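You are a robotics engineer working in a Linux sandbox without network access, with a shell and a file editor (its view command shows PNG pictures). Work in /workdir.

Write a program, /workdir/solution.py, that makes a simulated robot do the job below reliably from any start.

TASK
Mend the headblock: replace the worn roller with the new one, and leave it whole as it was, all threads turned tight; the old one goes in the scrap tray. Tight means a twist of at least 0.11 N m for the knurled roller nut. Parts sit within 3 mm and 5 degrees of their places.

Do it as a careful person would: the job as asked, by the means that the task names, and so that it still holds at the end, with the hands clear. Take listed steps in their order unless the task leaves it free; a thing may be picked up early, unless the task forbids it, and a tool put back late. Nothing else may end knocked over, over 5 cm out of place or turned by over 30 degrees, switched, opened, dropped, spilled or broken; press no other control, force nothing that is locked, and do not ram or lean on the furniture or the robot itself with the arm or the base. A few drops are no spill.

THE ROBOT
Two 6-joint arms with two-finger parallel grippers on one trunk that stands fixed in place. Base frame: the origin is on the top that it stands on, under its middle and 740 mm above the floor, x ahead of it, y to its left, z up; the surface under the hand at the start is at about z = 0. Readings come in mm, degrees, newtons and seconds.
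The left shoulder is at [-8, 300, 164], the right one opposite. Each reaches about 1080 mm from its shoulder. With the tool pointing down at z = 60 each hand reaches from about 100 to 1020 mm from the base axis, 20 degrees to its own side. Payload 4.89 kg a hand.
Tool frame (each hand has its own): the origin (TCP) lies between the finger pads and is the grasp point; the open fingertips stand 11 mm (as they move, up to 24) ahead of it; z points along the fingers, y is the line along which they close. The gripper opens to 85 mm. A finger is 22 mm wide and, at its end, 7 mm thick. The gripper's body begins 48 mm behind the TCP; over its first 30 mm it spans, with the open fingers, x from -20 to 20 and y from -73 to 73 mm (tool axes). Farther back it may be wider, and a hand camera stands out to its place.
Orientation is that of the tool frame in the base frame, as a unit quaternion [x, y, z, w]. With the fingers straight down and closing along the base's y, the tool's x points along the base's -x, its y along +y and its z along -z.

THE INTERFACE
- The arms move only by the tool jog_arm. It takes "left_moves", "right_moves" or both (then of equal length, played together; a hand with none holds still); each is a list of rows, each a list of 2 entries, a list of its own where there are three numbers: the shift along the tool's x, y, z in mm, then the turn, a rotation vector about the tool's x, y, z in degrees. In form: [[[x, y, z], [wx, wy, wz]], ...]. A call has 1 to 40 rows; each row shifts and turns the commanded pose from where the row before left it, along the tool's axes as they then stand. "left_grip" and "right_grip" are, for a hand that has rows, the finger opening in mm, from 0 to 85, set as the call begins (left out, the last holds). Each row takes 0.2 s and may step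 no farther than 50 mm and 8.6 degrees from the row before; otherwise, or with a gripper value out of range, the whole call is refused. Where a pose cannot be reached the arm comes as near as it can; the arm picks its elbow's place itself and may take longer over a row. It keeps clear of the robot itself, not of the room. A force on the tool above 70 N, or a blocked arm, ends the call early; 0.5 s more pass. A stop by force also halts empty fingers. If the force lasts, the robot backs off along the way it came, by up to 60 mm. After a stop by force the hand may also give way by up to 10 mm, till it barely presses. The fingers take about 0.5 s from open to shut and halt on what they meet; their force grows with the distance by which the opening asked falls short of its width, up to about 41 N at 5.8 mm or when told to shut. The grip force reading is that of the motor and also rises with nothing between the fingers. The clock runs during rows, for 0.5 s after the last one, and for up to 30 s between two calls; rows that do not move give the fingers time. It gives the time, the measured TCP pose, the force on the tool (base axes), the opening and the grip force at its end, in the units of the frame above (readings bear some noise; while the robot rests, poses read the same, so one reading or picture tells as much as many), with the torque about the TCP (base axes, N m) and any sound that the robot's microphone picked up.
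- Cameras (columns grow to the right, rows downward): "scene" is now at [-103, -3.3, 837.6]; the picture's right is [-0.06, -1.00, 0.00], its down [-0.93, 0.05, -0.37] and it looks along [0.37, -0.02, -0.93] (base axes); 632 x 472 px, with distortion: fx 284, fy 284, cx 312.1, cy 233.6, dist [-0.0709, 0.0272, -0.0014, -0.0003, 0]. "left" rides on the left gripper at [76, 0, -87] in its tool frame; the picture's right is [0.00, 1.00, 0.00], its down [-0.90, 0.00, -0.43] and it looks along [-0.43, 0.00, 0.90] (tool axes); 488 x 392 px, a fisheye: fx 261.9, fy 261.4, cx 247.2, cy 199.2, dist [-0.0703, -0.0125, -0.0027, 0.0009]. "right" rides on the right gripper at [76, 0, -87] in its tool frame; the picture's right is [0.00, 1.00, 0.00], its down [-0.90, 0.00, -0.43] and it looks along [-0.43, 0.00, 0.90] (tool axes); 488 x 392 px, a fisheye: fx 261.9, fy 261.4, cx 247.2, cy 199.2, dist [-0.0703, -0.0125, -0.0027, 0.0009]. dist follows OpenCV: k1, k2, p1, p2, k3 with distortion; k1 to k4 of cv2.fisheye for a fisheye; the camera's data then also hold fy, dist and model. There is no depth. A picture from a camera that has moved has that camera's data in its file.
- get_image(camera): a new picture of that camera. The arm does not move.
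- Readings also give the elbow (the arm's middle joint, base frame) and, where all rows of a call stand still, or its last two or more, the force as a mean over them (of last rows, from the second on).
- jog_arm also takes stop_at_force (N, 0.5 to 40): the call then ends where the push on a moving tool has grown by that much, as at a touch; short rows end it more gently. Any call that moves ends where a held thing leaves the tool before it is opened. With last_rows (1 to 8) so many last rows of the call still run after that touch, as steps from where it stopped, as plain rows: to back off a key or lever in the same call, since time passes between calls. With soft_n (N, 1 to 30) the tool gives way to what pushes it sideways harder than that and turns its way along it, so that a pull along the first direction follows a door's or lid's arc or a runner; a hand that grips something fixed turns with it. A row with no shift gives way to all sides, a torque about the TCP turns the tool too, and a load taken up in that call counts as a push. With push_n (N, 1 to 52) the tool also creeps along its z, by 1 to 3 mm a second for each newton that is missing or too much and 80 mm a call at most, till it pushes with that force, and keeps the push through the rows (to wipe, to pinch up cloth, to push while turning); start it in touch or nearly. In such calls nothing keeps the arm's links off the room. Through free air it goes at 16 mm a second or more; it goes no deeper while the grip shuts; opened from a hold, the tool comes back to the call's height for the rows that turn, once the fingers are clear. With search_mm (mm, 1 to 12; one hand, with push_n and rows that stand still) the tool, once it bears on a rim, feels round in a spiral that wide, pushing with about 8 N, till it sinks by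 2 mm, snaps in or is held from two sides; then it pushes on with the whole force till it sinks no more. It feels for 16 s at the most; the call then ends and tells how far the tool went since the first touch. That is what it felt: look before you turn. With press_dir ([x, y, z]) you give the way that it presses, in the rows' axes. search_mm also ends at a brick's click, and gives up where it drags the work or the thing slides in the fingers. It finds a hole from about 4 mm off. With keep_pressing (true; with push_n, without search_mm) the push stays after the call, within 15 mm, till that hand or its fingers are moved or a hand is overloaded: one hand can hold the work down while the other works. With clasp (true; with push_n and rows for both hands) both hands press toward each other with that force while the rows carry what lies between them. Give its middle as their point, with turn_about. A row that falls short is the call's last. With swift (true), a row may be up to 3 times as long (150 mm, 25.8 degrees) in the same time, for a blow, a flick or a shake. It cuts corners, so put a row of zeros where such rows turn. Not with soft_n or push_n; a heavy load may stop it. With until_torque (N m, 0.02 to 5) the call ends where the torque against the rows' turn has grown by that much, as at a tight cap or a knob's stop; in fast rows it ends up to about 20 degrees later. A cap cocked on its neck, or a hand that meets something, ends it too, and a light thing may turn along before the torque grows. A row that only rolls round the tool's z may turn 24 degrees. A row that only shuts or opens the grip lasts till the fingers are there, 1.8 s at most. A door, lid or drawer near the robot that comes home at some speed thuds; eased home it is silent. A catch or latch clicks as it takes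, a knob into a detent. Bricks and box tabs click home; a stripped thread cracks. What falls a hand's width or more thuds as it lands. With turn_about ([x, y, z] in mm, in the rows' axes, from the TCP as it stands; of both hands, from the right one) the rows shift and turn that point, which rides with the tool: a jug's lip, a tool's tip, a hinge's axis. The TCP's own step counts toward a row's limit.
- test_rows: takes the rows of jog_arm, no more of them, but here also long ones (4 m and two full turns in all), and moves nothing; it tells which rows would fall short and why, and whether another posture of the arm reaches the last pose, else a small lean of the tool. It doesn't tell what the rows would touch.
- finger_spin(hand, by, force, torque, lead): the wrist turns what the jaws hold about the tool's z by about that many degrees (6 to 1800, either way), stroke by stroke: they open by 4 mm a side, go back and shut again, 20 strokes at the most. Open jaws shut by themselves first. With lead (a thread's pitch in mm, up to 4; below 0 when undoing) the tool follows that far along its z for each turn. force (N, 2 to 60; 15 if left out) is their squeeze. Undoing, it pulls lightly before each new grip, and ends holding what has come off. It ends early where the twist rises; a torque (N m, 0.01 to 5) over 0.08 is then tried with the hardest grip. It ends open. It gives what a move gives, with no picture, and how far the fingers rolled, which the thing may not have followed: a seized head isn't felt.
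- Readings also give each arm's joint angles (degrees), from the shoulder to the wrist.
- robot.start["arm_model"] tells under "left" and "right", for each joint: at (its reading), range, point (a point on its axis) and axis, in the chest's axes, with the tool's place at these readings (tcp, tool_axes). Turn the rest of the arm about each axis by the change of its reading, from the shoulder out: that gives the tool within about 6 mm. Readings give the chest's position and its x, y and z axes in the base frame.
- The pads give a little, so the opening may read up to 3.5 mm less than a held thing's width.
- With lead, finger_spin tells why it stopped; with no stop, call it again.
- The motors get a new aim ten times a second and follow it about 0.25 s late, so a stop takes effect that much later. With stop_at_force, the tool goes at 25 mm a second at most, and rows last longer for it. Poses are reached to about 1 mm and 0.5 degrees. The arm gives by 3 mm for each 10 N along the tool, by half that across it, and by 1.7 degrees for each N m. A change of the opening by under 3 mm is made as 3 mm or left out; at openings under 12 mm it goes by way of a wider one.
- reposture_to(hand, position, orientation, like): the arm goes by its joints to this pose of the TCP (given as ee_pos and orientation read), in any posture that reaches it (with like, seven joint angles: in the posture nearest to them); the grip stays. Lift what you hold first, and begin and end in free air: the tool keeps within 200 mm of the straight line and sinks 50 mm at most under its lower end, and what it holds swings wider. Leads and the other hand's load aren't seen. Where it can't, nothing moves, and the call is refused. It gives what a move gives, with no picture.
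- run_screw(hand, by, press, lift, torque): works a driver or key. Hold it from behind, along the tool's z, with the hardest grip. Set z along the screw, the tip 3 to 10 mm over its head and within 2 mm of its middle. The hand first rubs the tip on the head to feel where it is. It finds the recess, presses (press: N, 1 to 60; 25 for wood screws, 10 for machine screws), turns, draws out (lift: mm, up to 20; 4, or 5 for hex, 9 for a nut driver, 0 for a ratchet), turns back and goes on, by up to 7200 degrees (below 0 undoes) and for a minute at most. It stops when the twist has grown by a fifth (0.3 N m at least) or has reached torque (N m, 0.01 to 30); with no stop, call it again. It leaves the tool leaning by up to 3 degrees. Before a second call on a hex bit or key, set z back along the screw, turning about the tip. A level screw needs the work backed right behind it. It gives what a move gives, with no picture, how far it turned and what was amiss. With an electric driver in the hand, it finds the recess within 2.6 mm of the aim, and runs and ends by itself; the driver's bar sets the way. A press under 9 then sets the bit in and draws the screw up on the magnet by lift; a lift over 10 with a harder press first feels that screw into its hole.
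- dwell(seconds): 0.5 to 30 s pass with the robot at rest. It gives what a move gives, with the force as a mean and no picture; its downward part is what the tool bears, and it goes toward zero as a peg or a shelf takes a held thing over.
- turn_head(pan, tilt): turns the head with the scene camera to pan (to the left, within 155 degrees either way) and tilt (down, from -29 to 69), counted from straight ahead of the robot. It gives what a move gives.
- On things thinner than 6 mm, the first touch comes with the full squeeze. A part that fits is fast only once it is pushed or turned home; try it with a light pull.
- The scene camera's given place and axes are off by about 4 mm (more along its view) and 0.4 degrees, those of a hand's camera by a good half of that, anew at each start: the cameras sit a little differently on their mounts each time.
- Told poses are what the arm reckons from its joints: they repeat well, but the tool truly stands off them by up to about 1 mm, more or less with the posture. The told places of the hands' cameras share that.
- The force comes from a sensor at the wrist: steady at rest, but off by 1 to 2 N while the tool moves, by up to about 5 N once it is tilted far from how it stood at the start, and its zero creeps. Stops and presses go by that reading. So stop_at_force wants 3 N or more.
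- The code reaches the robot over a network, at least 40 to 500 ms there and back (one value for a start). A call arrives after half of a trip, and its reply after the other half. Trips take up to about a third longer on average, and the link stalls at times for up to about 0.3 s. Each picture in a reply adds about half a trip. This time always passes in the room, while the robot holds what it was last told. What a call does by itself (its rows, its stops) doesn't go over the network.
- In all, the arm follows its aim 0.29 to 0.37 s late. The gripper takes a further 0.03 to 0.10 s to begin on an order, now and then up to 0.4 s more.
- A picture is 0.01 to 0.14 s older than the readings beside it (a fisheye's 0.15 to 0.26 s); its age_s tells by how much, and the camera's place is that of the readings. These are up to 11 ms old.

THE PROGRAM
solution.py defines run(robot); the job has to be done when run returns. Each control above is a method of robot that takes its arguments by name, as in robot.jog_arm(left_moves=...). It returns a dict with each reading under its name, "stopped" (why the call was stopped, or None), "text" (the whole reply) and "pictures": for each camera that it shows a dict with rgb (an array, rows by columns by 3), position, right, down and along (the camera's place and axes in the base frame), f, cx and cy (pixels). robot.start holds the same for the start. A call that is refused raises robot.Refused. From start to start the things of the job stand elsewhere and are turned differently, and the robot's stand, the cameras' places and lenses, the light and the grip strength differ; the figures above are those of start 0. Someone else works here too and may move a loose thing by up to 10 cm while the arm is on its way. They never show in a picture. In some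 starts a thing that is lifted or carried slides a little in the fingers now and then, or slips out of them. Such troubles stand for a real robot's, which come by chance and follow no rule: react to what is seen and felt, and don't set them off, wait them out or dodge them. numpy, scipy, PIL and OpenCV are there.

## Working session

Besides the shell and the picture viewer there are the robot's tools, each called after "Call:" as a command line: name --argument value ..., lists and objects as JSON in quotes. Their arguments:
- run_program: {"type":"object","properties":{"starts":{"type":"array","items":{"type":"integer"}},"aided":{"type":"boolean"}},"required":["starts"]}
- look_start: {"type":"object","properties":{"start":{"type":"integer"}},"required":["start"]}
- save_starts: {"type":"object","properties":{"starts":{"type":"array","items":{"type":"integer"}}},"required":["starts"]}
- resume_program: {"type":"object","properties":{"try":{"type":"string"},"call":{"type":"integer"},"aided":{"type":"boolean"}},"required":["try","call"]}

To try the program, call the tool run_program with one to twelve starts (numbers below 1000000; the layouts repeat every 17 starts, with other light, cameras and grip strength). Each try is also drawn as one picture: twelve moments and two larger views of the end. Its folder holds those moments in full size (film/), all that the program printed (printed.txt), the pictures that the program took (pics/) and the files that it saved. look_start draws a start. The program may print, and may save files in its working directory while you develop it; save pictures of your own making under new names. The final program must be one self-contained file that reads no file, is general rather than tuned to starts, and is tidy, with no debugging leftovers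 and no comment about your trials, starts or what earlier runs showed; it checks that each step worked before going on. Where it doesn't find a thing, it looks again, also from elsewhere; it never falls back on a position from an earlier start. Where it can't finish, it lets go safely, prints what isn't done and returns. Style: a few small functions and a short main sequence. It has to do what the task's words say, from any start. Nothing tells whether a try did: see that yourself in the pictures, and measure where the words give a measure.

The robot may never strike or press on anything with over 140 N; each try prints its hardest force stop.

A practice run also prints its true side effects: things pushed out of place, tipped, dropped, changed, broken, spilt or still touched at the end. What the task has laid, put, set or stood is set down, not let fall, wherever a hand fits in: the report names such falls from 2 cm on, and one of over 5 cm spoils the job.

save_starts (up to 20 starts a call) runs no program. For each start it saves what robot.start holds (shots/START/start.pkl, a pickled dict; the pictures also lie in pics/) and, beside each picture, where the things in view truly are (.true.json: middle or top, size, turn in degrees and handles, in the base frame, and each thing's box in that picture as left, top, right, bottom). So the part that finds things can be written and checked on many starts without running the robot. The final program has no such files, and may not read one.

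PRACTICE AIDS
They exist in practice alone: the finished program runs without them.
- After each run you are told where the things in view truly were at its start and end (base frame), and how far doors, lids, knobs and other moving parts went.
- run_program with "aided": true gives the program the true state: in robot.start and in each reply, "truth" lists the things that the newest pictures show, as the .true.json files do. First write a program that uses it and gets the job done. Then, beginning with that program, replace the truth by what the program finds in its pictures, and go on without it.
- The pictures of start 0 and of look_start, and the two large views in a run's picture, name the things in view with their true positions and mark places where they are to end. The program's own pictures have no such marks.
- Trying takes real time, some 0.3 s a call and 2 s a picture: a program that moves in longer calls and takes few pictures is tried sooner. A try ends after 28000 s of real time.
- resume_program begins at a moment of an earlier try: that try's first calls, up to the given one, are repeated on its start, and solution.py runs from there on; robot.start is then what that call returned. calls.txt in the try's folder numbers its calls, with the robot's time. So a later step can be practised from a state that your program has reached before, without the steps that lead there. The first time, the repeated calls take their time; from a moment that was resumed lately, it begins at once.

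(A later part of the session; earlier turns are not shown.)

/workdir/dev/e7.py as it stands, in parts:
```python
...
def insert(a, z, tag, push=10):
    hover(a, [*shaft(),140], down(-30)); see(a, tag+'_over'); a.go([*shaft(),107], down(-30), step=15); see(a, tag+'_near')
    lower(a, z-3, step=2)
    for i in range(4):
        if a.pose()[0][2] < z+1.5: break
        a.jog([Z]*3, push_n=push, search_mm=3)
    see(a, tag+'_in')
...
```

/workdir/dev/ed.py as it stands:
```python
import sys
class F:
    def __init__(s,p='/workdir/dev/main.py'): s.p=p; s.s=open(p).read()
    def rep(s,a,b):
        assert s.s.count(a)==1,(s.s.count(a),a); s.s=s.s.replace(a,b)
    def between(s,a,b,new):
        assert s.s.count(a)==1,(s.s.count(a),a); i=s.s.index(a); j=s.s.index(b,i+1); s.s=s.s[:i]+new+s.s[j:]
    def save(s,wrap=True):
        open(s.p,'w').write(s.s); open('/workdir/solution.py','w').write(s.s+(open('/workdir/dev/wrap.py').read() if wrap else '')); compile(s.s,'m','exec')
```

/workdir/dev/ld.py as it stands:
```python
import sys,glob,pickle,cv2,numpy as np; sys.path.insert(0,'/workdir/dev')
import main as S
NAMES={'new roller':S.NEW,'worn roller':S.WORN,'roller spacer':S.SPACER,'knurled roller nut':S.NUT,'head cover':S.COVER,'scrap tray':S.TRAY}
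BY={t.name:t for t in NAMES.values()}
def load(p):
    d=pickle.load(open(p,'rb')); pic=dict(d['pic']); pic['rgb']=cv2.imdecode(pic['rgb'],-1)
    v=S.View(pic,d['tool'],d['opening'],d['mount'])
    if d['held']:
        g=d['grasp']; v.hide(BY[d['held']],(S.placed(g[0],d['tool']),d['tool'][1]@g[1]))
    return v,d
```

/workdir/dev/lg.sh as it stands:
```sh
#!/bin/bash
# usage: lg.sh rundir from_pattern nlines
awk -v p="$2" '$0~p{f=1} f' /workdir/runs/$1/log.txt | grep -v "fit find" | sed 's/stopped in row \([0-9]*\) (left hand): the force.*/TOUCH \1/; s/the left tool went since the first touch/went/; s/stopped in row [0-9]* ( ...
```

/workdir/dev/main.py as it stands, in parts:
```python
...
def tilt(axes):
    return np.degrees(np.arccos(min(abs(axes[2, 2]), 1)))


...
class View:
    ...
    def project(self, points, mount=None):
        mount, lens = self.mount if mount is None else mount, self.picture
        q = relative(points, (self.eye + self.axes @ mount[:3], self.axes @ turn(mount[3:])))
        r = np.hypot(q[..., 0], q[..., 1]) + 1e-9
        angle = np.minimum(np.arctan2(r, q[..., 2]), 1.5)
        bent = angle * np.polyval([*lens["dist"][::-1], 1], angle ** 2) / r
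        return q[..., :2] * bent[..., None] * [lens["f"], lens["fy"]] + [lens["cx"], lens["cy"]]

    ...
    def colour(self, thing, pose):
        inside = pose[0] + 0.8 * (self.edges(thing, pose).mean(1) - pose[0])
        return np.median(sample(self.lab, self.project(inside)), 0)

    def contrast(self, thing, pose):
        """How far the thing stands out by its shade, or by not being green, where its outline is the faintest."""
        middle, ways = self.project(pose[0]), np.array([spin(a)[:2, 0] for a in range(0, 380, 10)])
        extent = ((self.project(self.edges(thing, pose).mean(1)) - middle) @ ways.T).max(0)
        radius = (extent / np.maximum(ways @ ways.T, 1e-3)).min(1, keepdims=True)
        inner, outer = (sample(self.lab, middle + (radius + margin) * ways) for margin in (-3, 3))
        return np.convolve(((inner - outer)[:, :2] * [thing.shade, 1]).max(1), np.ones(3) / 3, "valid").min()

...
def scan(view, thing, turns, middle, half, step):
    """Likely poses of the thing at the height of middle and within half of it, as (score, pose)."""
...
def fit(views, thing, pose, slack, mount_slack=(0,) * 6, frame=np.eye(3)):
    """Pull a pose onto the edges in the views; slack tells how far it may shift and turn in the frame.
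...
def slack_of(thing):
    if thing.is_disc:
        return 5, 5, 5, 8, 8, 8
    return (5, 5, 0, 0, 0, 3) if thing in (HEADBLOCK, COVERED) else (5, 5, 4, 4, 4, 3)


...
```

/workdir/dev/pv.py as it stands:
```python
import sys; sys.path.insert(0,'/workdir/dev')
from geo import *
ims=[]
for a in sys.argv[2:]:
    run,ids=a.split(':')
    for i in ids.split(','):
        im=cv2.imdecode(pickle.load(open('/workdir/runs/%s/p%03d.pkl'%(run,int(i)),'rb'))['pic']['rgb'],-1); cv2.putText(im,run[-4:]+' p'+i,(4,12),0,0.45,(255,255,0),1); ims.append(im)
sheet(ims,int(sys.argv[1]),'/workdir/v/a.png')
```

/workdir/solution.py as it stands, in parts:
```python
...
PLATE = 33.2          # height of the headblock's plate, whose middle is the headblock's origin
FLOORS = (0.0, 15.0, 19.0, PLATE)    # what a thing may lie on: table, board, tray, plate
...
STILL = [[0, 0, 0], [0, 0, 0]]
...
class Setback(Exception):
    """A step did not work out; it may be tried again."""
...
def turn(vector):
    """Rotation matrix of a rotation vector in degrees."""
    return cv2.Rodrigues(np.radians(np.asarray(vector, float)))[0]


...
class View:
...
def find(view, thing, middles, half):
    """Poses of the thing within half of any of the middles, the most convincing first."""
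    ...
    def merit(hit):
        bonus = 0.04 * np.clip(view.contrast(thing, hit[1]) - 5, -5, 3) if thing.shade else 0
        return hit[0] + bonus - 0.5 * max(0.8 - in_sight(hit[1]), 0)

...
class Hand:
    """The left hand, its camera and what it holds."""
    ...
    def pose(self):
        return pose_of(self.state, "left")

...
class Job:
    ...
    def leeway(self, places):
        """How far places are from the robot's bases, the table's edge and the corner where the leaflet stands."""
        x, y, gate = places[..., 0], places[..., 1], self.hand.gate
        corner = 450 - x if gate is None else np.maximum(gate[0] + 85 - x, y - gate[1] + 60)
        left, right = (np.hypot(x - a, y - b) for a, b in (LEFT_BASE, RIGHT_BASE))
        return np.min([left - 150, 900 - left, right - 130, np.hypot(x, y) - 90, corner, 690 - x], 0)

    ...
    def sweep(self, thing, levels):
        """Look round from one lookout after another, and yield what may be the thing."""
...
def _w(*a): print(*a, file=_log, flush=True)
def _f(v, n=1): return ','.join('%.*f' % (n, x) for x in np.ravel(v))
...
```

Call:
run_program --starts '[35,38,58,54,59,64,66,67]' --aided true

```text
start 35: the program ran to its end; ended at 756 s after 172 calls; force stops 0; side effects: none; picture: runs/016_start35/film.png
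truly, at the start (base frame, mm): new roller middle [165.0, 58.0, 23.0], turned -92.0 degrees; head cover middle [213.0, -170.0, 95.0], turned -90.0 degrees; worn roller middle [203.0, -208.0, 46.0], turned -90.0 degrees; scrap tray top [215.0, 245.0, 19.0], turned -90.0 degrees; crew t-shirt middle [509.0, 40.0, 11.0], its own corners (two of the hem, then the upper outer ends) [[389.0, 16.0, 11.0], [389.0, 83.0, 8.0], [480.0, 112.0, 9.0], [477.0, -33.0, 11.0]], the middle of its top edge [385.0, 39.0, 7.0], 26% lying open; headblock leaflet middle [493.0, -324.0, 133.0], turned -95.0 degrees; headblock board middle [215.0, 0.0, 8.0], turned -90.0 degrees; headblock middle [215.0, -170.0, 56.0], turned -90.0 degrees; scrap tray middle [215.0, 245.0, 28.0], turned -90.0 degrees
truly, at the end (base frame, mm): new roller middle [201.0, -207.0, 46.0], turned -63.0 degrees; head cover middle [211.0, -169.0, 95.0], turned -90.0 degrees; worn roller middle [214.0, 247.0, 27.0], turned -108.0 degrees; scrap tray top [215.0, 245.0, 19.0], turned -90.0 degrees; scrap tray middle [215.0, 245.0, 28.0], turned -90.0 degrees; headblock board middle [215.0, 0.0, 8.0], turned -90.0 degrees; crew t-shirt middle [509.0, 40.0, 11.0], its own corners (two of the hem, then the upper outer ends) [[389.0, 16.0, 11.0], [389.0, 83.0, 8.0], [480.0, 112.0, 9.0], [477.0, -33.0, 11.0]], the middle of its top edge [385.0, 39.0, 7.0], 26% lying open; headblock middle [213.0, -169.0, 56.0], turned -90.0 degrees
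The headblock is mended.

start 38: the program ran to its end; ended at 740 s after 170 calls; force stops 0; side effects: none; picture: runs/016_start38/film.png
truly, at the start (base frame, mm): new roller middle [145.0, 130.0, 23.0], turned 23.0 degrees; roller spacer middle [203.0, -158.0, 59.0], turned -90.0 degrees; knurled roller nut middle [203.0, -158.0, 70.0], turned -90.0 degrees; head cover middle [213.0, -120.0, 95.0], turned -90.0 degrees; worn roller middle [203.0, -158.0, 46.0], turned -90.0 degrees; scrap tray top [265.0, 209.0, 19.0], turned -148.0 degrees; headblock leaflet middle [474.0, -297.0, 133.0], turned -77.0 degrees; crew t-shirt middle [509.0, 90.0, 11.0], its own corners (two of the hem, then the upper outer ends) [[389.0, 66.0, 11.0], [389.0, 133.0, 8.0], [480.0, 162.0, 9.0], [477.0, 17.0, 11.0]], the middle of its top edge [385.0, 89.0, 7.0], 26% lying open
truly, at the end (base frame, mm): new roller middle [202.0, -157.0, 46.0], turned 50.0 degrees; roller spacer middle [202.0, -157.0, 59.0], turned -121.0 degrees; knurled roller nut middle [202.0, -157.0, 70.0], turned -114.0 degrees; head cover middle [212.0, -119.0, 95.0], turned -91.0 degrees; worn roller middle [266.0, 209.0, 27.0], turned -150.0 degrees; scrap tray top [265.0, 209.0, 19.0], turned -148.0 degrees; scrap tray middle [265.0, 209.0, 28.0], turned -148.0 degrees; headblock board middle [215.0, 50.0, 8.0], turned -90.0 degrees; crew t-shirt middle [509.0, 90.0, 11.0], its own corners (two of the hem, then the upper outer ends) [[389.0, 66.0, 11.0], [389.0, 133.0, 8.0], [480.0, 162.0, 9.0], [477.0, 17.0, 11.0]], the middle of its top edge [385.0, 89.0, 7.0], 26% lying open; headblock middle [214.0, -119.0, 56.0], turned -91.0 degrees
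The headblock is mended.

start 58: the program ran to its end; ended at 728 s after 172 calls; force stops 0; side effects: none; picture: runs/016_start58/film.png
truly, at the start (base frame, mm): new roller middle [248.0, 17.0, 23.0], turned 100.0 degrees; head cover middle [213.0, -170.0, 95.0], turned -90.0 degrees; worn roller middle [203.0, -208.0, 46.0], turned -90.0 degrees; scrap tray top [190.0, 236.0, 19.0], turned 70.0 degrees; headblock leaflet middle [455.0, -305.0, 133.0], turned -90.0 degrees; crew t-shirt middle [509.0, 40.0, 11.0], its own corners (two of the hem, then the upper outer ends) [[389.0, 16.0, 11.0], [389.0, 83.0, 8.0], [480.0, 112.0, 9.0], [477.0, -33.0, 11.0]], the middle of its top edge [385.0, 39.0, 7.0], 26% lying open; headblock board middle [215.0, 0.0, 8.0], turned -90.0 degrees; headblock middle [215.0, -170.0, 56.0], turned -90.0 degrees; scrap tray middle [190.0, 236.0, 28.0], turned 70.0 degrees
truly, at the end (base frame, mm): new roller middle [202.0, -208.0, 46.0], turned 131.0 degrees; head cover middle [212.0, -170.0, 95.0], turned -90.0 degrees; worn roller middle [189.0, 237.0, 27.0], turned -114.0 degrees; scrap tray top [190.0, 236.0, 19.0], turned 70.0 degrees; scrap tray middle [190.0, 236.0, 28.0], turned 70.0 degrees; headblock board middle [215.0, 0.0, 8.0], turned -90.0 degrees; crew t-shirt middle [509.0, 40.0, 11.0], its own corners (two of the hem, then the upper outer ends) [[389.0, 16.0, 11.0], [389.0, 83.0, 8.0], [480.0, 112.0, 9.0], [477.0, -33.0, 11.0]], the middle of its top edge [385.0, 39.0, 7.0], 26% lying open; headblock middle [214.0, -170.0, 56.0], turned -90.0 degrees
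The headblock is mended.

start 54: the program ran to its end; ended at 752 s after 189 calls; force stops 0; side effects: none; picture: runs/016_start54/film.png
truly, at the start (base frame, mm): new roller middle [121.0, 148.0, 17.0], turned -97.0 degrees; knurled roller nut middle [203.0, -208.0, 70.0], turned -90.0 degrees; head cover middle [213.0, -170.0, 95.0], turned -90.0 degrees; worn roller middle [203.0, -208.0, 46.0], turned -90.0 degrees; scrap tray top [243.0, 142.0, 19.0], turned -37.0 degrees; headblock leaflet middle [502.0, -336.0, 133.0], turned -72.0 degrees; crew t-shirt middle [509.0, 40.0, 11.0], its own corners (two of the hem, then the upper outer ends) [[389.0, 16.0, 11.0], [389.0, 83.0, 8.0], [480.0, 112.0, 9.0], [477.0, -33.0, 11.0]], the middle of its top edge [385.0, 39.0, 7.0], 26% lying open; headblock board middle [215.0, 0.0, 8.0], turned -90.0 degrees; headblock middle [215.0, -170.0, 56.0], turned -90.0 degrees; scrap tray middle [243.0, 142.0, 28.0], turned -37.0 degrees
truly, at the end (base frame, mm): new roller middle [202.0, -207.0, 46.0], turned -139.0 degrees; knurled roller nut middle [202.0, -207.0, 70.0], turned -116.0 degrees; head cover middle [212.0, -169.0, 95.0], turned -90.0 degrees; worn roller middle [243.0, 142.0, 27.0], turned -149.0 degrees; scrap tray top [243.0, 142.0, 19.0], turned -37.0 degrees; scrap tray middle [243.0, 142.0, 28.0], turned -37.0 degrees; headblock board middle [215.0, 0.0, 8.0], turned -90.0 degrees; crew t-shirt middle [509.0, 40.0, 11.0], its own corners (two of the hem, then the upper outer ends) [[389.0, 16.0, 11.0], [389.0, 83.0, 8.0], [480.0, 112.0, 9.0], [477.0, -33.0, 11.0]], the middle of its top edge [385.0, 39.0, 7.0], 26% lying open; headblock middle [214.0, -169.0, 56.0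], turned -90.0 degrees
The headblock is mended.

start 59: the program ran to its end; ended at 781 s after 190 calls; force stops 0; side effects: none; picture: runs/016_start59/film.png
truly, at the start (base frame, mm): new roller middle [119.0, -61.0, 17.0], turned -89.0 degrees; head cover middle [213.0, -220.0, 95.0], turned -90.0 degrees; worn roller middle [203.0, -258.0, 46.0], turned -90.0 degrees; scrap tray top [215.0, 195.0, 19.0], turned -90.0 degrees; headblock middle [215.0, -220.0, 56.0], turned -90.0 degrees; crew t-shirt middle [509.0, -10.0, 11.0], its own corners (two of the hem, then the upper outer ends) [[389.0, -34.0, 11.0], [389.0, 33.0, 8.0], [480.0, 62.0, 9.0], [477.0, -83.0, 11.0]], the middle of its top edge [385.0, -11.0, 7.0], 26% lying open; headblock leaflet middle [477.0, -365.0, 133.0], turned -86.0 degrees; headblock board middle [215.0, -50.0, 8.0], turned -90.0 degrees; scrap tray middle [215.0, 195.0, 28.0], turned -90.0 degrees
truly, at the end (base frame, mm): new roller middle [202.0, -257.0, 46.0], turned 106.0 degrees; head cover middle [213.0, -219.0, 95.0], turned -91.0 degrees; worn roller middle [215.0, 196.0, 27.0], turned -150.0 degrees; scrap tray top [215.0, 195.0, 19.0], turned -90.0 degrees; scrap tray middle [215.0, 195.0, 28.0], turned -90.0 degrees; headblock board middle [215.0, -50.0, 8.0], turned -90.0 degrees; crew t-shirt middle [509.0, -10.0, 11.0], its own corners (two of the hem, then the upper outer ends) [[389.0, -34.0, 11.0], [389.0, 33.0, 8.0], [480.0, 62.0, 9.0], [477.0, -83.0, 11.0]], the middle of its top edge [385.0, -11.0, 7.0], 26% lying open; headblock middle [215.0, -219.0, 56.0], turned -91.0 degrees
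The headblock is mended.

start 64: the program ran to its end; ended at 854 s after 211 calls; force stops 0; side effects: none; picture: runs/016_start64/film.png
truly, at the start (base frame, mm): new roller middle [131.0, 126.0, 17.0], turned -42.0 degrees; roller spacer middle [203.0, -208.0, 59.0], turned -90.0 degrees; knurled roller nut middle [203.0, -208.0, 70.0], turned -90.0 degrees; head cover middle [213.0, -170.0, 95.0], turned -90.0 degrees; worn roller middle [203.0, -208.0, 46.0], turned -90.0 degrees; scrap tray top [263.0, 175.0, 19.0], turned -82.0 degrees; headblock leaflet middle [481.0, -329.0, 133.0], turned -97.0 degrees; crew t-shirt middle [509.0, 40.0, 11.0], its own corners (two of the hem, then the upper outer ends) [[389.0, 16.0, 11.0], [389.0, 83.0, 8.0], [480.0, 112.0, 9.0], [477.0, -33.0, 11.0]], the middle of its top edge [385.0, 39.0, 7.0], 26% lying open; headblock board middle [215.0, 0.0, 8.0], turned -90.0 degrees; scrap tray middle [263.0, 175.0, 28.0], turned -82.0 degrees; headblock middle [215.0, -170.0, 56.0], turned -90.0 degrees
truly, at the end (base frame, mm): new roller middle [202.0, -207.0, 46.0], turned -94.0 degrees; roller spacer middle [202.0, -208.0, 59.0], turned -130.0 degrees; knurled roller nut middle [202.0, -207.0, 70.0], turned -118.0 degrees; head cover middle [212.0, -169.0, 95.0], turned -90.0 degrees; worn roller middle [261.0, 175.0, 27.0], turned -149.0 degrees; scrap tray top [262.0, 175.0, 19.0], turned -83.0 degrees; scrap tray middle [262.0, 175.0, 28.0], turned -83.0 degrees; headblock board middle [215.0, 0.0, 8.0], turned -90.0 degrees; crew t-shirt middle [509.0, 40.0, 11.0], its own corners (two of the hem, then the upper outer ends) [[389.0, 16.0, 11.0], [389.0, 83.0, 8.0], [480.0, 112.0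, 9.0], [477.0, -33.0, 11.0]], the middle of its top edge [385.0, 39.0, 7.0], 26% lying open; headblock middle [214.0, -169.0, 56.0], turned -90.0 degrees
Setback: the cover slipped from the fingers
The headblock is mended.

start 66: the program ran to its end; ended at 796 s after 190 calls; force stops 0; side effects: none; picture: runs/016_start66/film.png
truly, at the start (base frame, mm): new roller middle [211.0, 91.0, 23.0], turned -132.0 degrees; roller spacer middle [203.0, -208.0, 59.0], turned -90.0 degrees; knurled roller nut middle [203.0, -208.0, 70.0], turned -90.0 degrees; head cover middle [213.0, -170.0, 95.0], turned -90.0 degrees; worn roller middle [203.0, -208.0, 46.0], turned -90.0 degrees; scrap tray top [215.0, 245.0, 19.0], turned -90.0 degrees; crew t-shirt middle [509.0, 40.0, 11.0], its own corners (two of the hem, then the upper outer ends) [[389.0, 16.0, 11.0], [389.0, 83.0, 8.0], [480.0, 112.0, 9.0], [477.0, -33.0, 11.0]], the middle of its top edge [385.0, 39.0, 7.0], 26% lying open; headblock leaflet middle [508.0, -296.0, 133.0], turned -81.0 degrees
truly, at the end (base frame, mm): new roller middle [199.0, -206.0, 46.0], turned -103.0 degrees; roller spacer middle [199.0, -205.0, 59.0], turned -122.0 degrees; knurled roller nut middle [199.0, -205.0, 70.0], turned -118.0 degrees; head cover middle [210.0, -168.0, 95.0], turned -92.0 degrees; worn roller middle [214.0, 246.0, 27.0], turned -108.0 degrees; scrap tray top [215.0, 245.0, 19.0], turned -90.0 degrees; scrap tray middle [215.0, 245.0, 28.0], turned -90.0 degrees; headblock board middle [215.0, 0.0, 8.0], turned -90.0 degrees; crew t-shirt middle [509.0, 40.0, 11.0], its own corners (two of the hem, then the upper outer ends) [[389.0, 16.0, 11.0], [389.0, 83.0, 8.0],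 [480.0, 112.0, 9.0], [477.0, -33.0, 11.0]], the middle of its top edge [385.0, 39.0, 7.0], 26% lying open; headblock middle [212.0, -168.0, 56.0], turned -92.0 degrees
Setback: the cover slipped from the fingers
The headblock is mended.

start 67: the program ran to its end; ended at 890 s after 215 calls; force stops 0; side effects: none; picture: runs/016_start67/film.png
truly, at the start (base frame, mm): new roller middle [123.0, 170.0, 17.0], turned -90.0 degrees; head cover middle [213.0, -70.0, 95.0], turned -90.0 degrees; worn roller middle [203.0, -108.0, 46.0], turned -90.0 degrees; scrap tray top [261.0, 189.0, 19.0], turned 102.0 degrees; headblock leaflet middle [464.0, -252.0, 133.0], turned -80.0 degrees; crew t-shirt middle [509.0, 140.0, 11.0], its own corners (two of the hem, then the upper outer ends) [[389.0, 116.0, 11.0], [389.0, 183.0, 8.0], [480.0, 212.0, 9.0], [477.0, 67.0, 11.0]], the middle of its top edge [385.0, 138.0, 7.0], 26% lying open; scrap tray middle [261.0, 189.0, 28.0], turned 102.0 degrees
truly, at the end (base frame, mm): new roller middle [201.0, -107.0, 46.0], turned 135.0 degrees; head cover middle [212.0, -69.0, 95.0], turned -91.0 degrees; worn roller middle [261.0, 189.0, 27.0], turned -149.0 degrees; scrap tray top [261.0, 189.0, 19.0], turned 102.0 degrees; scrap tray middle [261.0, 189.0, 28.0], turned 102.0 degrees; headblock board middle [215.0, 100.0, 8.0], turned -90.0 degrees; headblock middle [214.0, -69.0, 56.0], turned -91.0 degrees; crew t-shirt middle [509.0, 140.0, 11.0], its own corners (two of the hem, then the upper outer ends) [[389.0, 116.0, 11.0], [389.0, 183.0, 8.0], [480.0, 212.0, 9.0], [477.0, 67.0, 11.0]], the middle of its top edge [385.0, 138.0, 7.0], 26% lying open
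Setback: the new roller is nowhere to be seen
The headblock is mended.
```

```bash
cd /workdir && for s in 64 66; do grep -v "fit find" runs/016_start$s/log.txt | grep -B4 -A7 "cover slipped" | cut -c1-118 ; done; W=110 dev/lg.sh 016_start67 "step slip_on new" 200 | grep -B100 "nowhere" | grep -v jog | cut -c1-100 | head -24; grep "fit find new" runs/016_start67/log.txt | awk '{split($12,e,","); if (e[1]*e[1]+e[2]*e[2]<900) print}' | cut -c1-100 | head
```

```text
#22 p7 403,263,142 yaw -90
    grasp cover q0.88 0.1,1.0,14.7 tilt 0.3 
  #23 jog t62 402.6,262.9,139.3 F -0,0,-1 w54.1 
  #24 jog t67 402.9,262.9,41.3 F -0,0,0 w0.0 stop_a=7 stopped in row 21 (left hand): the held thing left the tool; the
!! SETBACK the cover slipped from the fingers
  #25 jog t68 402.9,262.9,40.9 F -0,0,0 w38.1 left_g=38
  #26 jog t71 402.7,262.6,140.3 F 0,1,-0 w38.1 
== step take_off cover at call 26
  #27 jog t73 474.2,222.9,139.7 F 0,0,0 w38.1 
#28 p8 474,223,140 yaw -90
  #29 jog t76 417.0,254.5,140.0 F 0,-0,-0 w38.1 
#30 p9 417,254,140 yaw -90
  #18 jog t50 212.7,-169.5,110.2 F 0,-0,-0 w67.1 stop_a=6
  #19 jog t52 213.9,-169.3,111.0 F 4,1,2 w54.1 left_g=0
  #20 jog t54 212.3,-169.6,144.9 F 0,0,-1 w54.1  heard: pop
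  #21 jog t58 406.0,268.1,140.3 F -0,-0,0 w20.0  heard: thud stopped in row 17 (left hand): the held thing left the to
!! SETBACK the cover slipped from the fingers
== step take_off cover at call 21
  #22 jog t60 475.5,228.4,139.9 F -0,0,0 w0.0 
#23 p7 476,228,140 yaw -90
  #24 jog t65 404.1,268.5,275.2 F 0,-0,0 w0.0 
#25 p8 404,268,275 yaw 0
  #26 jog t73 443.8,246.3,139.9 F 0,-0,0 w0.0 
#27 p9 444,246,140 yaw -90
== step slip_on new roller at call 87
#89 p20 275,130,275 yaw -0
#91 p21 168,23,141 yaw -90
#93 p22 174,-16,140 yaw -90
#95 p23 301,219,275 yaw -90
#97 p24 212,143,139 yaw -90
#99 p25 400,330,275 yaw 0
#101 p26 609,229,140 yaw -90
#103 p27 608,264,140 yaw -90
#105 p28 608,292,140 yaw -90
#107 p29 387,512,140 yaw -90
#109 p30 230,-20,276 yaw -90
#111 p31 276,-150,275 yaw -0
#113 p32 204,104,140 yaw -90
#115 p33 228,-300,275 yaw -90
!! SETBACK the new roller is nowhere to be seen
    fit find new roller q0.42 124.9,170.7,17.9 tilt 89.6 hd 98.0 err 1.9,0.7,0.9 T90 
    fit find new roller q0.46 141.6,182.8,47.0 tilt 88.9 hd -74.1 err 18.6,12.8,30.0 T90 
    fit find new roller q0.45 138.5,161.7,50.0 tilt 85.2 hd 1.2 err 15.5,-8.3,33.0 T90 
    fit find new roller q0.45 138.3,162.0,49.1 tilt 85.3 hd -9.8 err 15.3,-8.0,32.1 T90 
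    fit find new roller q0.37 134.9,143.7,46.4 tilt 79.9 hd 33.6 err 11.9,-26.3,29.4 T90 
    fit find new roller q0.56 125.7,170.9,19.7 tilt 88.3 hd 72.1 err 2.7,0.9,2.7 T90 
    fit find new roller q0.46 124.4,170.9,15.8 tilt 89.9 hd 83.9 err 1.4,0.9,-1.2 T90 
    fit find new roller q0.55 125.4,172.3,20.0 tilt 85.9 hd -39.1 err 2.4,2.3,3.0 T90 
    fit find new roller q0.37 134.2,161.3,15.2 tilt 86.0 hd -0.4 err 11.2,-8.7,-1.8 T90 
    fit find new roller q0.87 510.5,323.2,6.4 tilt 1.5 hd -1.1 err 1.5,0.2,-1.6 T0 
```

```bash
cd /workdir && python3 dev/pv.py 3 016_start67:20,23,24,32 016_start66:8,9; grep -A5 -E " p(20|23|24|32) " runs/016_start67/log.txt | grep -v jog | cut -c1-90 | head -24
```

```text
#89 p20 275,130,275 yaw -0
    fit find new roller q0.42 124.9,170.7,17.9 tilt 89.6 hd 98.0 err 1.9,0.7,0.9 T90 
    fit find new roller q0.64 175.0,63.9,37.2 tilt 78.7 hd -90.2 err 52.0,-106.1,20.2 T90 
    fit find new roller q0.64 255.1,64.0,39.2 tilt 79.1 hd -90.4 err 132.1,-106.0,22.2 T90
    fit find new roller q0.67 237.4,64.0,38.9 tilt 78.6 hd -90.5 err 114.4,-106.0,21.9 T90
    fit find new roller q0.63 216.3,65.1,43.5 tilt 78.7 hd -90.9 err 93.3,-104.9,26.5 T90 
--
#95 p23 301,219,275 yaw -90
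    fit find new roller q0.46 141.6,182.8,47.0 tilt 88.9 hd -74.1 err 18.6,12.8,30.0 T90 
    fit find new roller q0.38 241.9,-10.1,46.3 tilt 77.5 hd -173.4 err 118.9,-180.1,29.3 T
    fit find new roller q0.41 262.9,57.4,21.9 tilt 53.3 hd -89.9 err 139.9,-112.6,4.9 T90 
    fit find new roller q0.37 220.6,-82.3,48.0 tilt 86.8 hd 167.5 err 97.6,-252.3,31.0 T90
    fit find new roller q0.38 235.7,-11.0,45.1 tilt 46.2 hd 81.4 err 112.7,-181.0,28.1 T90
--
#97 p24 212,143,139 yaw -90
#99 p25 400,330,275 yaw 0
    fit find new roller q0.76 679.3,270.1,46.5 tilt 41.8 hd 0.0 err 556.3,100.1,29.5 T90 
    fit find new roller q0.72 677.4,331.4,47.6 tilt 41.7 hd 0.0 err 554.4,161.4,30.6 T90 
    fit find new roller q0.50 266.0,76.4,47.4 tilt 46.6 hd -89.8 err 143.0,-93.6,30.4 T90 
--
#113 p32 204,104,140 yaw -90
#115 p33 228,-300,275 yaw -90
    fit find new roller q0.71 210.5,-574.9,47.9 tilt 42.5 hd -90.0 err 87.5,-744.9,30.9 T9
    fit find new roller q0.71 273.9,-576.1,47.1 tilt 43.1 hd -90.0 err 150.9,-746.1,30.1 T
```

View /workdir/v/a.png

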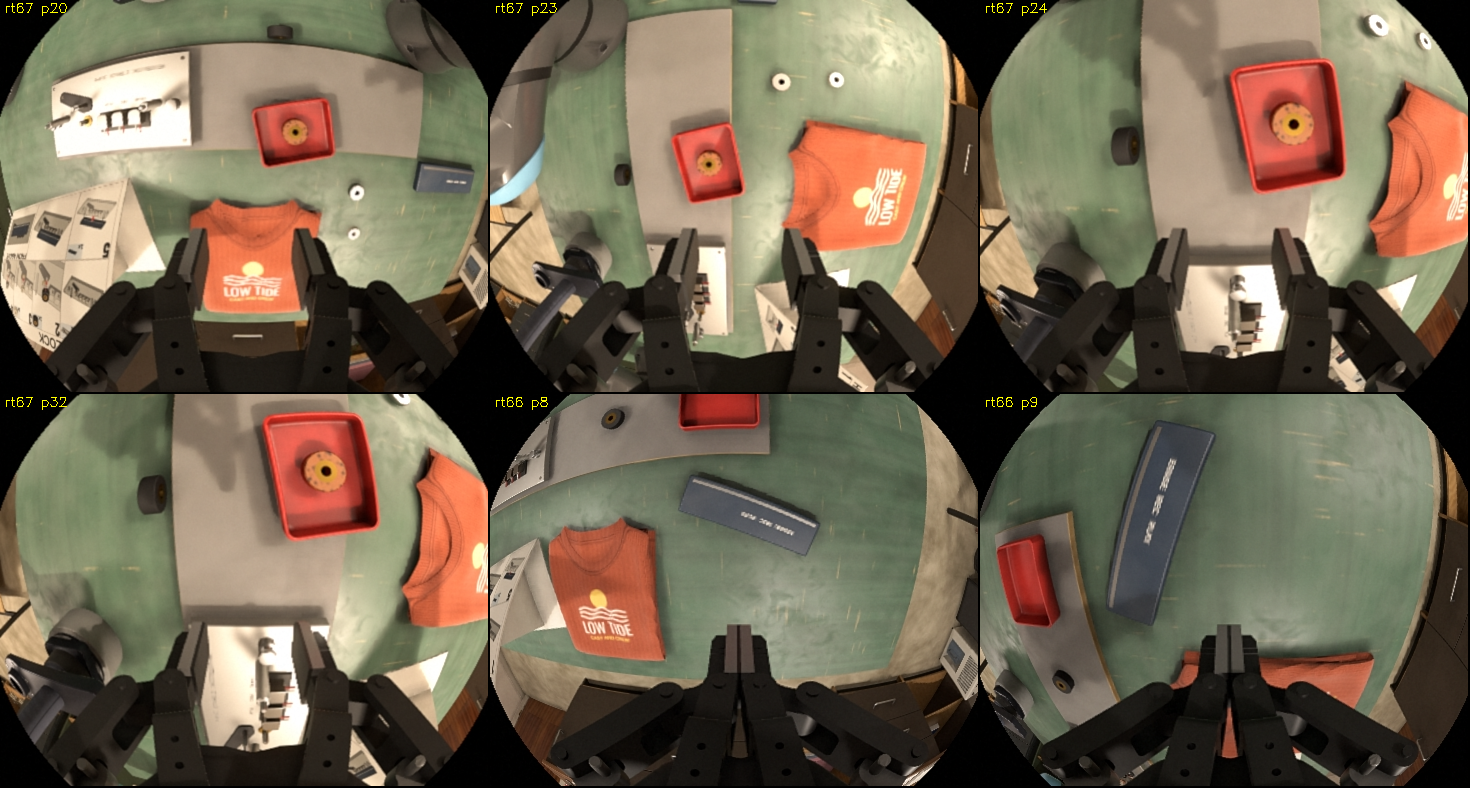

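```bash
cd /workdir/dev && cat > t4.py <<'E'
from ld import *
th=S.NEW
for n,place in ((20,(123,170,19.3)),(24,(141.6,182.8,47)),(24,(141.6,182.8,19.3)),(32,(134.9,143.7,46.4)),(32,(134.9,143.7,19.3))):
    v,d=load('/workdir/runs/016_start67/p%03d.pkl'%n); c=np.array(d['truth']['new roller']['centre'],float)
    print(n,place)
    hits=S.scan(v,th,S.DISC_TURNS,np.array(place,float),40,1.0)
    for k,(sc,p) in enumerate(hits):
        if np.linalg.norm(v.project(p[0])-v.project(c))<10:
            q,p2,_=S.fit([v],th,p,S.slack_of(th)); print('   rank',k,'sc%.2f'%sc,np.round(v.colour(th,p)),'con %.1f'%v.contrast(th,p),'q%.2f con %.1f'%(q,v.contrast(th,p2)),np.round(p2[0]),round(S.tilt(p2[1])))
E
python3 t4.py
```

```text
20 (123, 170, 19.3)
   rank 0 sc0.45 [19.  1.  7.] con 5.1 q0.42 con 4.1 [125. 171.  18.] 90
   rank 1 sc0.28 [23. -1.  8.] con 0.9 q0.33 con 2.1 [128. 177.  19.] 35
   rank 7 sc0.21 [28. -3.  9.] con -0.5 q0.27 con -11.1 [105. 171.  21.] 80
24 (141.6, 182.8, 47)
   rank 0 sc0.39 [17.  2.  8.] con 2.1 q0.32 con 2.3 [138. 181.  43.] 89
24 (141.6, 182.8, 19.3)
   rank 0 sc0.53 [14.  2.  6.] con 9.6 q0.50 con 9.6 [127. 172.  21.] 89
32 (134.9, 143.7, 46.4)
   rank 0 sc0.38 [18.  0.  7.] con 2.1 q0.29 con 2.2 [137. 174.  42.] 87
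32 (134.9, 143.7, 19.3)
   rank 0 sc0.50 [13.  2.  6.] con 9.0 q0.48 con 8.7 [127. 171.  21.] 89
```

```bash
cd /workdir && cat > dev/e1.py <<'E'
import sys; sys.path.insert(0,'/workdir/dev')
from ed import F
f=F()
f.rep("def find(view, thing, middles, half):","def find(view, thing, middles, half, leniency=0.0):")
f.rep("if merit(hit) > thing.clarity]","if merit(hit) > thing.clarity - leniency]")
f.rep("yield from (pose for pose in find(view, thing, middles, half + 4) if self.leeway(pose[0]) > 0)",
      "found = find(view, thing, middles, half + 4, leniency=0.08 * thing.is_disc)\n            yield from (pose for pose in found if self.leeway(pose[0]) > 0)")
f.rep('''def jaw_opening(''','''def loose_levels(thing):
    """Heights near which the middle of a loose thing is looked for."""
    return [thing.height / 2 + z for z in (4, 19, 38)]


def jaw_opening(''')
f.rep('''            found = find(views[-1], thing, [place], 40)
''','''            middles = [place] + [[*place[:2], z] for z in loose_levels(thing) if not places]
            found = find(views[-1], thing, middles, 45)
''')
f.rep("min(found, key=lambda pose: np.linalg.norm(pose[0] - place))","min(found, key=lambda pose: np.linalg.norm((pose[0] - place)[:2]))")
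f.rep('''        levels = [thing.height / 2 + z for z in (np.mean(FLOORS[:3]), PLATE + 5)]
''','')
f.rep("self.sweep(thing, levels) if not","self.sweep(thing, loose_levels(thing)) if not")
f.save()
E
python3 dev/e1.py
cat > dev/inj.py <<'E'

# ---- practice fault injection
_jog = Hand.jog
_I = dict(rng=None, drops=0, armed=None)
def _ijog(self, rows, **o):
    if _I['rng'] is None:
        _I['rng'] = np.random.default_rng(int(np.asarray(self.robot.start['pictures']['left']['rgb'], np.int64).sum()))
        _I['plan'] = set(_I['rng'].choice(8, 3, replace=False).tolist()); _I['n'] = 0
    if self.held and not o and len(rows) > 8:
        ps = [self.pose[0]]; ax = self.pose[1]
        for sh, tn in rows: ps.append(ps[-1] + ax @ sh); ax = ax @ turn(tn)
        ps = np.array(ps); ks = [k for k in range(1, len(rows) - 3) if ps[k, 0] < 330 and ps[k, 2] > 135 and ps[k, 2] < 170]
        if len(ks) > 3:
            _I['n'] += 1
            if _I['n'] - 1 in _I['plan']:
                k = int(_I['rng'].choice(ks)); _jog(self, rows[:k]); w = self.held.width
                _w('@@ DROP', self.held.name, _f(self.pose[0], 0))
                self.robot.jog_arm(left_moves=[STILL], left_grip=w + 10)
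                self.state = self.robot.jog_arm(left_moves=[STILL] * 4, left_grip=0)
                raise Setback(f"the {self.held.name} slipped from the fingers")
    return _jog(self, rows, **o)
Hand.jog = _ijog
E
cat dev/inj.py >> solution.py
cat > dev/sum.sh <<'E'
#!/bin/bash
for d in /workdir/runs/$1_*; do echo "$(basename $d): $(grep -c '^#' $d/log.txt) pics; $(grep -E 'SETBACK|@@' $d/log.txt | grep -v slipped | sed 's/!! SETBACK the//' | cut -c1-45 | uniq -c | tr -s ' ' | tr '\n' ';')"; done
E
```

```text
(no output)
```

Call:
run_program --starts '[68,70,73,78,80,84]' --aided true

```text
start 68: the program ran to its end; ended at 922 s after 233 calls; force stops 0; side effects: none; picture: runs/017_start68/film.png
truly, at the start (base frame, mm): new roller middle [276.0, 106.0, 23.0], turned 67.0 degrees; head cover middle [213.0, -170.0, 95.0], turned -90.0 degrees; worn roller middle [203.0, -208.0, 46.0], turned -90.0 degrees; scrap tray top [203.0, 202.0, 19.0], turned 78.0 degrees; headblock leaflet middle [416.0, -326.0, 133.0], turned -93.0 degrees; crew t-shirt middle [509.0, 40.0, 11.0], its own corners (two of the hem, then the upper outer ends) [[389.0, 16.0, 11.0], [389.0, 83.0, 8.0], [480.0, 112.0, 9.0], [477.0, -33.0, 11.0]], the middle of its top edge [385.0, 39.0, 7.0], 26% lying open; headblock middle [215.0, -170.0, 56.0], turned -90.0 degrees
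truly, at the end (base frame, mm): new roller middle [276.0, 106.0, 23.0], turned 67.0 degrees; roller spacer middle [202.0, -207.0, 59.0], turned -90.0 degrees; knurled roller nut middle [211.0, -111.0, 47.0], turned -84.0 degrees; head cover middle [507.0, 291.0, 8.0], turned -90.0 degrees; worn roller middle [202.0, -207.0, 46.0], turned -90.0 degrees; scrap tray top [203.0, 202.0, 19.0], turned 78.0 degrees; scrap tray middle [203.0, 202.0, 28.0], turned 78.0 degrees; headblock board middle [215.0, 0.0, 8.0], turned -90.0 degrees; crew t-shirt middle [509.0, 40.0, 11.0], its own corners (two of the hem, then the upper outer ends) [[389.0, 16.0, 11.0], [389.0, 83.0, 8.0], [480.0, 112.0, 9.0], [477.0, -33.0, 11.0]], the middle of its top edge [385.0, 39.0, 7.0], 26% lying open; headblock middle [214.0, -169.0, 56.0], turned -90.0 degrees
Setback: the nut slipped from the fingers
Setback: the nut is nowhere to be seen
Setback: the nut is nowhere to be seen
Setback: the nut is nowhere to be seen
Setback: the nut is nowhere to be seen
Setback: the nut is nowhere to be seen
Not done: unscrew the nut, take off the spacer, put the worn roller in the scrap tray, fit the new roller, refit the spacer, screw the nut tight, refit the cover

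start 70: the program ran to its end; ended at 1155 s after 352 calls; force stops 0; side effects: none; picture: runs/017_start70/film.png
truly, at the start (base frame, mm): new roller middle [274.0, 105.0, 23.0], turned -98.0 degrees; head cover middle [213.0, -170.0, 95.0], turned -90.0 degrees; worn roller middle [203.0, -208.0, 46.0], turned -90.0 degrees; scrap tray top [158.0, 149.0, 19.0], turned -76.0 degrees; headblock leaflet middle [454.0, -286.0, 133.0], turned -96.0 degrees; crew t-shirt middle [509.0, 40.0, 11.0], its own corners (two of the hem, then the upper outer ends) [[389.0, 16.0, 11.0], [389.0, 83.0, 8.0], [480.0, 112.0, 9.0], [477.0, -33.0, 11.0]], the middle of its top edge [385.0, 39.0, 7.0], 26% lying open; headblock middle [215.0, -170.0, 56.0], turned -90.0 degrees
truly, at the end (base frame, mm): new roller middle [202.0, -207.0, 46.0], turned -69.0 degrees; head cover middle [213.0, -170.0, 95.0], turned -90.0 degrees; worn roller middle [158.0, 150.0, 27.0], turned -150.0 degrees; scrap tray top [158.0, 149.0, 19.0], turned -76.0 degrees; scrap tray middle [158.0, 149.0, 28.0], turned -76.0 degrees; headblock board middle [215.0, 0.0, 8.0], turned -90.0 degrees; crew t-shirt middle [509.0, 40.0, 11.0], its own corners (two of the hem, then the upper outer ends) [[389.0, 16.0, 11.0], [389.0, 83.0, 8.0], [480.0, 112.0, 9.0], [477.0, -33.0, 11.0]], the middle of its top edge [385.0, 39.0, 7.0], 26% lying open; headblock middle [215.0, -170.0, 56.0], turned -90.0 degrees
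Setback: the nut slipped from the fingers
Setback: the spacer slipped from the fingers
Setback: the spacer is nowhere to be seen
Setback: the spacer is nowhere to be seen
Setback: the nut slipped from the fingers
The headblock is mended.

start 73: the program ran to its end; ended at 878 s after 239 calls; force stops 0; side effects: none; picture: runs/017_start73/film.png
truly, at the start (base frame, mm): new roller middle [188.0, 69.0, 23.0], turned -54.0 degrees; roller spacer middle [203.0, -208.0, 59.0], turned -90.0 degrees; knurled roller nut middle [203.0, -208.0, 70.0], turned -90.0 degrees; head cover middle [213.0, -170.0, 95.0], turned -90.0 degrees; worn roller middle [203.0, -208.0, 46.0], turned -90.0 degrees; scrap tray top [275.0, 177.0, 19.0], turned 159.0 degrees; headblock leaflet middle [525.0, -279.0, 133.0], turned -89.0 degrees; crew t-shirt middle [509.0, 40.0, 11.0], its own corners (two of the hem, then the upper outer ends) [[389.0, 16.0, 11.0], [389.0, 83.0, 8.0], [480.0, 112.0, 9.0], [477.0, -33.0, 11.0]], the middle of its top edge [385.0, 39.0, 7.0], 26% lying open; headblock board middle [215.0, 0.0, 8.0], turned -90.0 degrees; scrap tray middle [275.0, 177.0, 28.0], turned 159.0 degrees; headblock middle [215.0, -170.0, 56.0], turned -90.0 degrees
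truly, at the end (base frame, mm): new roller middle [202.0, -208.0, 46.0], turned -24.0 degrees; roller spacer middle [202.0, -207.0, 59.0], turned -100.0 degrees; knurled roller nut middle [202.0, -208.0, 70.0], turned -85.0 degrees; head cover middle [180.0, -66.0, 42.0], turned -90.0 degrees; worn roller middle [276.0, 179.0, 27.0], turned -150.0 degrees; scrap tray top [275.0, 177.0, 19.0], turned 159.0 degrees; scrap tray middle [275.0, 177.0, 28.0], turned 159.0 degrees; headblock board middle [215.0, 0.0, 8.0], turned -90.0 degrees; crew t-shirt middle [509.0, 40.0, 11.0], its own corners (two of the hem, then the upper outer ends) [[389.0, 16.0, 11.0], [389.0, 83.0, 8.0], [480.0, 112.0, 9.0], [477.0, -33.0, 11.0]], the middle of its top edge [385.0, 39.0, 7.0], 26% lying open; headblock middle [214.0, -170.0, 56.0], turned -90.0 degrees
Setback: the nut slipped from the fingers
Setback: the cover slipped from the fingers
Setback: the cover slipped from the fingers
Setback: the fingers met something on the way to the cover
Setback: the fingers met something on the way to the cover
Setback: the fingers met something on the way to the cover
Setback: the fingers met something on the way to the cover
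Not done: refit the cover

start 78: the program ran to its end; ended at 837 s after 230 calls; force stops 0; side effects: none; picture: runs/017_start78/film.png
truly, at the start (base frame, mm): new roller middle [268.0, 41.0, 23.0], turned 60.0 degrees; roller spacer middle [203.0, -208.0, 59.0], turned -90.0 degrees; knurled roller nut middle [203.0, -208.0, 70.0], turned -90.0 degrees; head cover middle [213.0, -170.0, 95.0], turned -90.0 degrees; worn roller middle [203.0, -208.0, 46.0], turned -90.0 degrees; scrap tray top [208.0, 146.0, 19.0], turned -90.0 degrees; crew t-shirt middle [509.0, 40.0, 11.0], its own corners (two of the hem, then the upper outer ends) [[389.0, 16.0, 11.0], [389.0, 83.0, 8.0], [480.0, 112.0, 9.0], [477.0, -33.0, 11.0]], the middle of its top edge [385.0, 39.0, 7.0], 26% lying open; headblock leaflet middle [515.0, -313.0, 133.0], turned -77.0 degrees; headblock middle [215.0, -170.0, 56.0], turned -90.0 degrees
truly, at the end (base frame, mm): new roller middle [201.0, -208.0, 46.0], turned 90.0 degrees; roller spacer middle [201.0, -207.0, 59.0], turned 162.0 degrees; knurled roller nut middle [201.0, -208.0, 70.0], turned -109.0 degrees; head cover middle [212.0, -170.0, 95.0], turned -91.0 degrees; worn roller middle [207.0, 143.0, 27.0], turned -148.0 degrees; scrap tray top [208.0, 146.0, 19.0], turned -90.0 degrees; scrap tray middle [208.0, 146.0, 28.0], turned -90.0 degrees; headblock board middle [215.0, 0.0, 8.0], turned -90.0 degrees; crew t-shirt middle [509.0, 40.0, 11.0], its own corners (two of the hem, then the upper outer ends) [[389.0, 16.0, 11.0], [389.0, 83.0, 8.0], [480.0, 112.0, 9.0], [477.0, -33.0, 11.0]], the middle of its top edge [385.0, 39.0, 7.0], 26% lying open; headblock middle [214.0, -170.0,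 56.0], turned -90.0 degrees
Setback: the spacer slipped from the fingers
Setback: the spacer slipped from the fingers
Setback: the spacer slipped from the fingers
Setback: the spacer has slid in the fingers
The headblock is mended.

start 80: the program ran to its end; ended at 752 s after 196 calls; force stops 0; side effects: none; picture: runs/017_start80/film.png
truly, at the start (base frame, mm): new roller middle [190.0, 35.0, 23.0], turned -138.0 degrees; head cover middle [213.0, -170.0, 95.0], turned -90.0 degrees; worn roller middle [203.0, -208.0, 46.0], turned -90.0 degrees; scrap tray top [270.0, 182.0, 19.0], turned -176.0 degrees; crew t-shirt middle [509.0, 40.0, 11.0], its own corners (two of the hem, then the upper outer ends) [[389.0, 16.0, 11.0], [389.0, 83.0, 8.0], [480.0, 112.0, 9.0], [477.0, -33.0, 11.0]], the middle of its top edge [385.0, 39.0, 7.0], 26% lying open; headblock leaflet middle [481.0, -295.0, 133.0], turned -104.0 degrees; headblock middle [215.0, -170.0, 56.0], turned -90.0 degrees; headblock board middle [215.0, 0.0, 8.0], turned -90.0 degrees; scrap tray middle [270.0, 182.0, 28.0], turned -176.0 degrees
truly, at the end (base frame, mm): new roller middle [202.0, -207.0, 46.0], turned -109.0 degrees; head cover middle [212.0, -170.0, 95.0], turned -91.0 degrees; worn roller middle [270.0, 182.0, 27.0], turned -150.0 degrees; scrap tray top [270.0, 182.0, 19.0], turned -176.0 degrees; scrap tray middle [270.0, 182.0, 28.0], turned -176.0 degrees; headblock board middle [215.0, 0.0, 8.0], turned -90.0 degrees; crew t-shirt middle [509.0, 40.0, 11.0], its own corners (two of the hem, then the upper outer ends) [[389.0, 16.0, 11.0], [389.0, 83.0, 8.0], [480.0, 112.0, 9.0], [477.0, -33.0, 11.0]], the middle of its top edge [385.0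, 39.0, 7.0], 26% lying open; headblock middle [214.0, -170.0, 56.0], turned -90.0 degrees
Setback: the nut slipped from the fingers
Setback: the spacer slipped from the fingers
The headblock is mended.

start 84: the program ran to its end; ended at 644 s after 226 calls; force stops 0; side effects: none; picture: runs/017_start84/film.png
truly, at the start (base frame, mm): new roller middle [123.0, 170.0, 17.0], turned -90.0 degrees; roller spacer middle [203.0, -108.0, 59.0], turned -90.0 degrees; knurled roller nut middle [203.0, -108.0, 70.0], turned -90.0 degrees; head cover middle [213.0, -70.0, 95.0], turned -90.0 degrees; worn roller middle [203.0, -108.0, 46.0], turned -90.0 degrees; scrap tray top [261.0, 189.0, 19.0], turned 102.0 degrees; headblock leaflet middle [464.0, -252.0, 133.0], turned -80.0 degrees; crew t-shirt middle [509.0, 140.0, 11.0], its own corners (two of the hem, then the upper outer ends) [[389.0, 116.0, 11.0], [389.0, 183.0, 8.0], [480.0, 212.0, 9.0], [477.0, 67.0, 11.0]], the middle of its top edge [385.0, 138.0, 7.0], 26% lying open; scrap tray middle [261.0, 189.0, 28.0], turned 102.0 degrees
truly, at the end (base frame, mm): new roller middle [123.0, 170.0, 17.0], turned -90.0 degrees; roller spacer middle [202.0, -108.0, 59.0], turned -90.0 degrees; knurled roller nut middle [202.0, -108.0, 70.0], turned -90.0 degrees; head cover middle [212.0, -29.0, 89.0], turned -90.0 degrees; worn roller middle [202.0, -108.0, 46.0], turned -90.0 degrees; scrap tray top [261.0, 189.0, 19.0], turned 102.0 degrees; scrap tray middle [261.0, 189.0, 28.0], turned 102.0 degrees; headblock board middle [215.0, 100.0, 8.0], turned -90.0 degrees; headblock middle [214.0, -70.0, 56.0], turned -90.0 degrees; crew t-shirt middle [509.0, 140.0, 11.0],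 its own corners (two of the hem, then the upper outer ends) [[389.0, 116.0, 11.0], [389.0, 183.0, 8.0], [480.0, 212.0, 9.0], [477.0, 67.0, 11.0]], the middle of its top edge [385.0, 138.0, 7.0], 26% lying open
Setback: the cover slipped from the fingers
Setback: the cover is nowhere to be seen
Setback: the cover is nowhere to be seen
Setback: the cover is nowhere to be seen
Setback: the cover is nowhere to be seen
Setback: the cover is nowhere to be seen
Not done: take off the cover, unscrew the nut, take off the spacer, put the worn roller in the scrap tray, fit the new roller, refit the spacer, screw the nut tight, refit the cover
```

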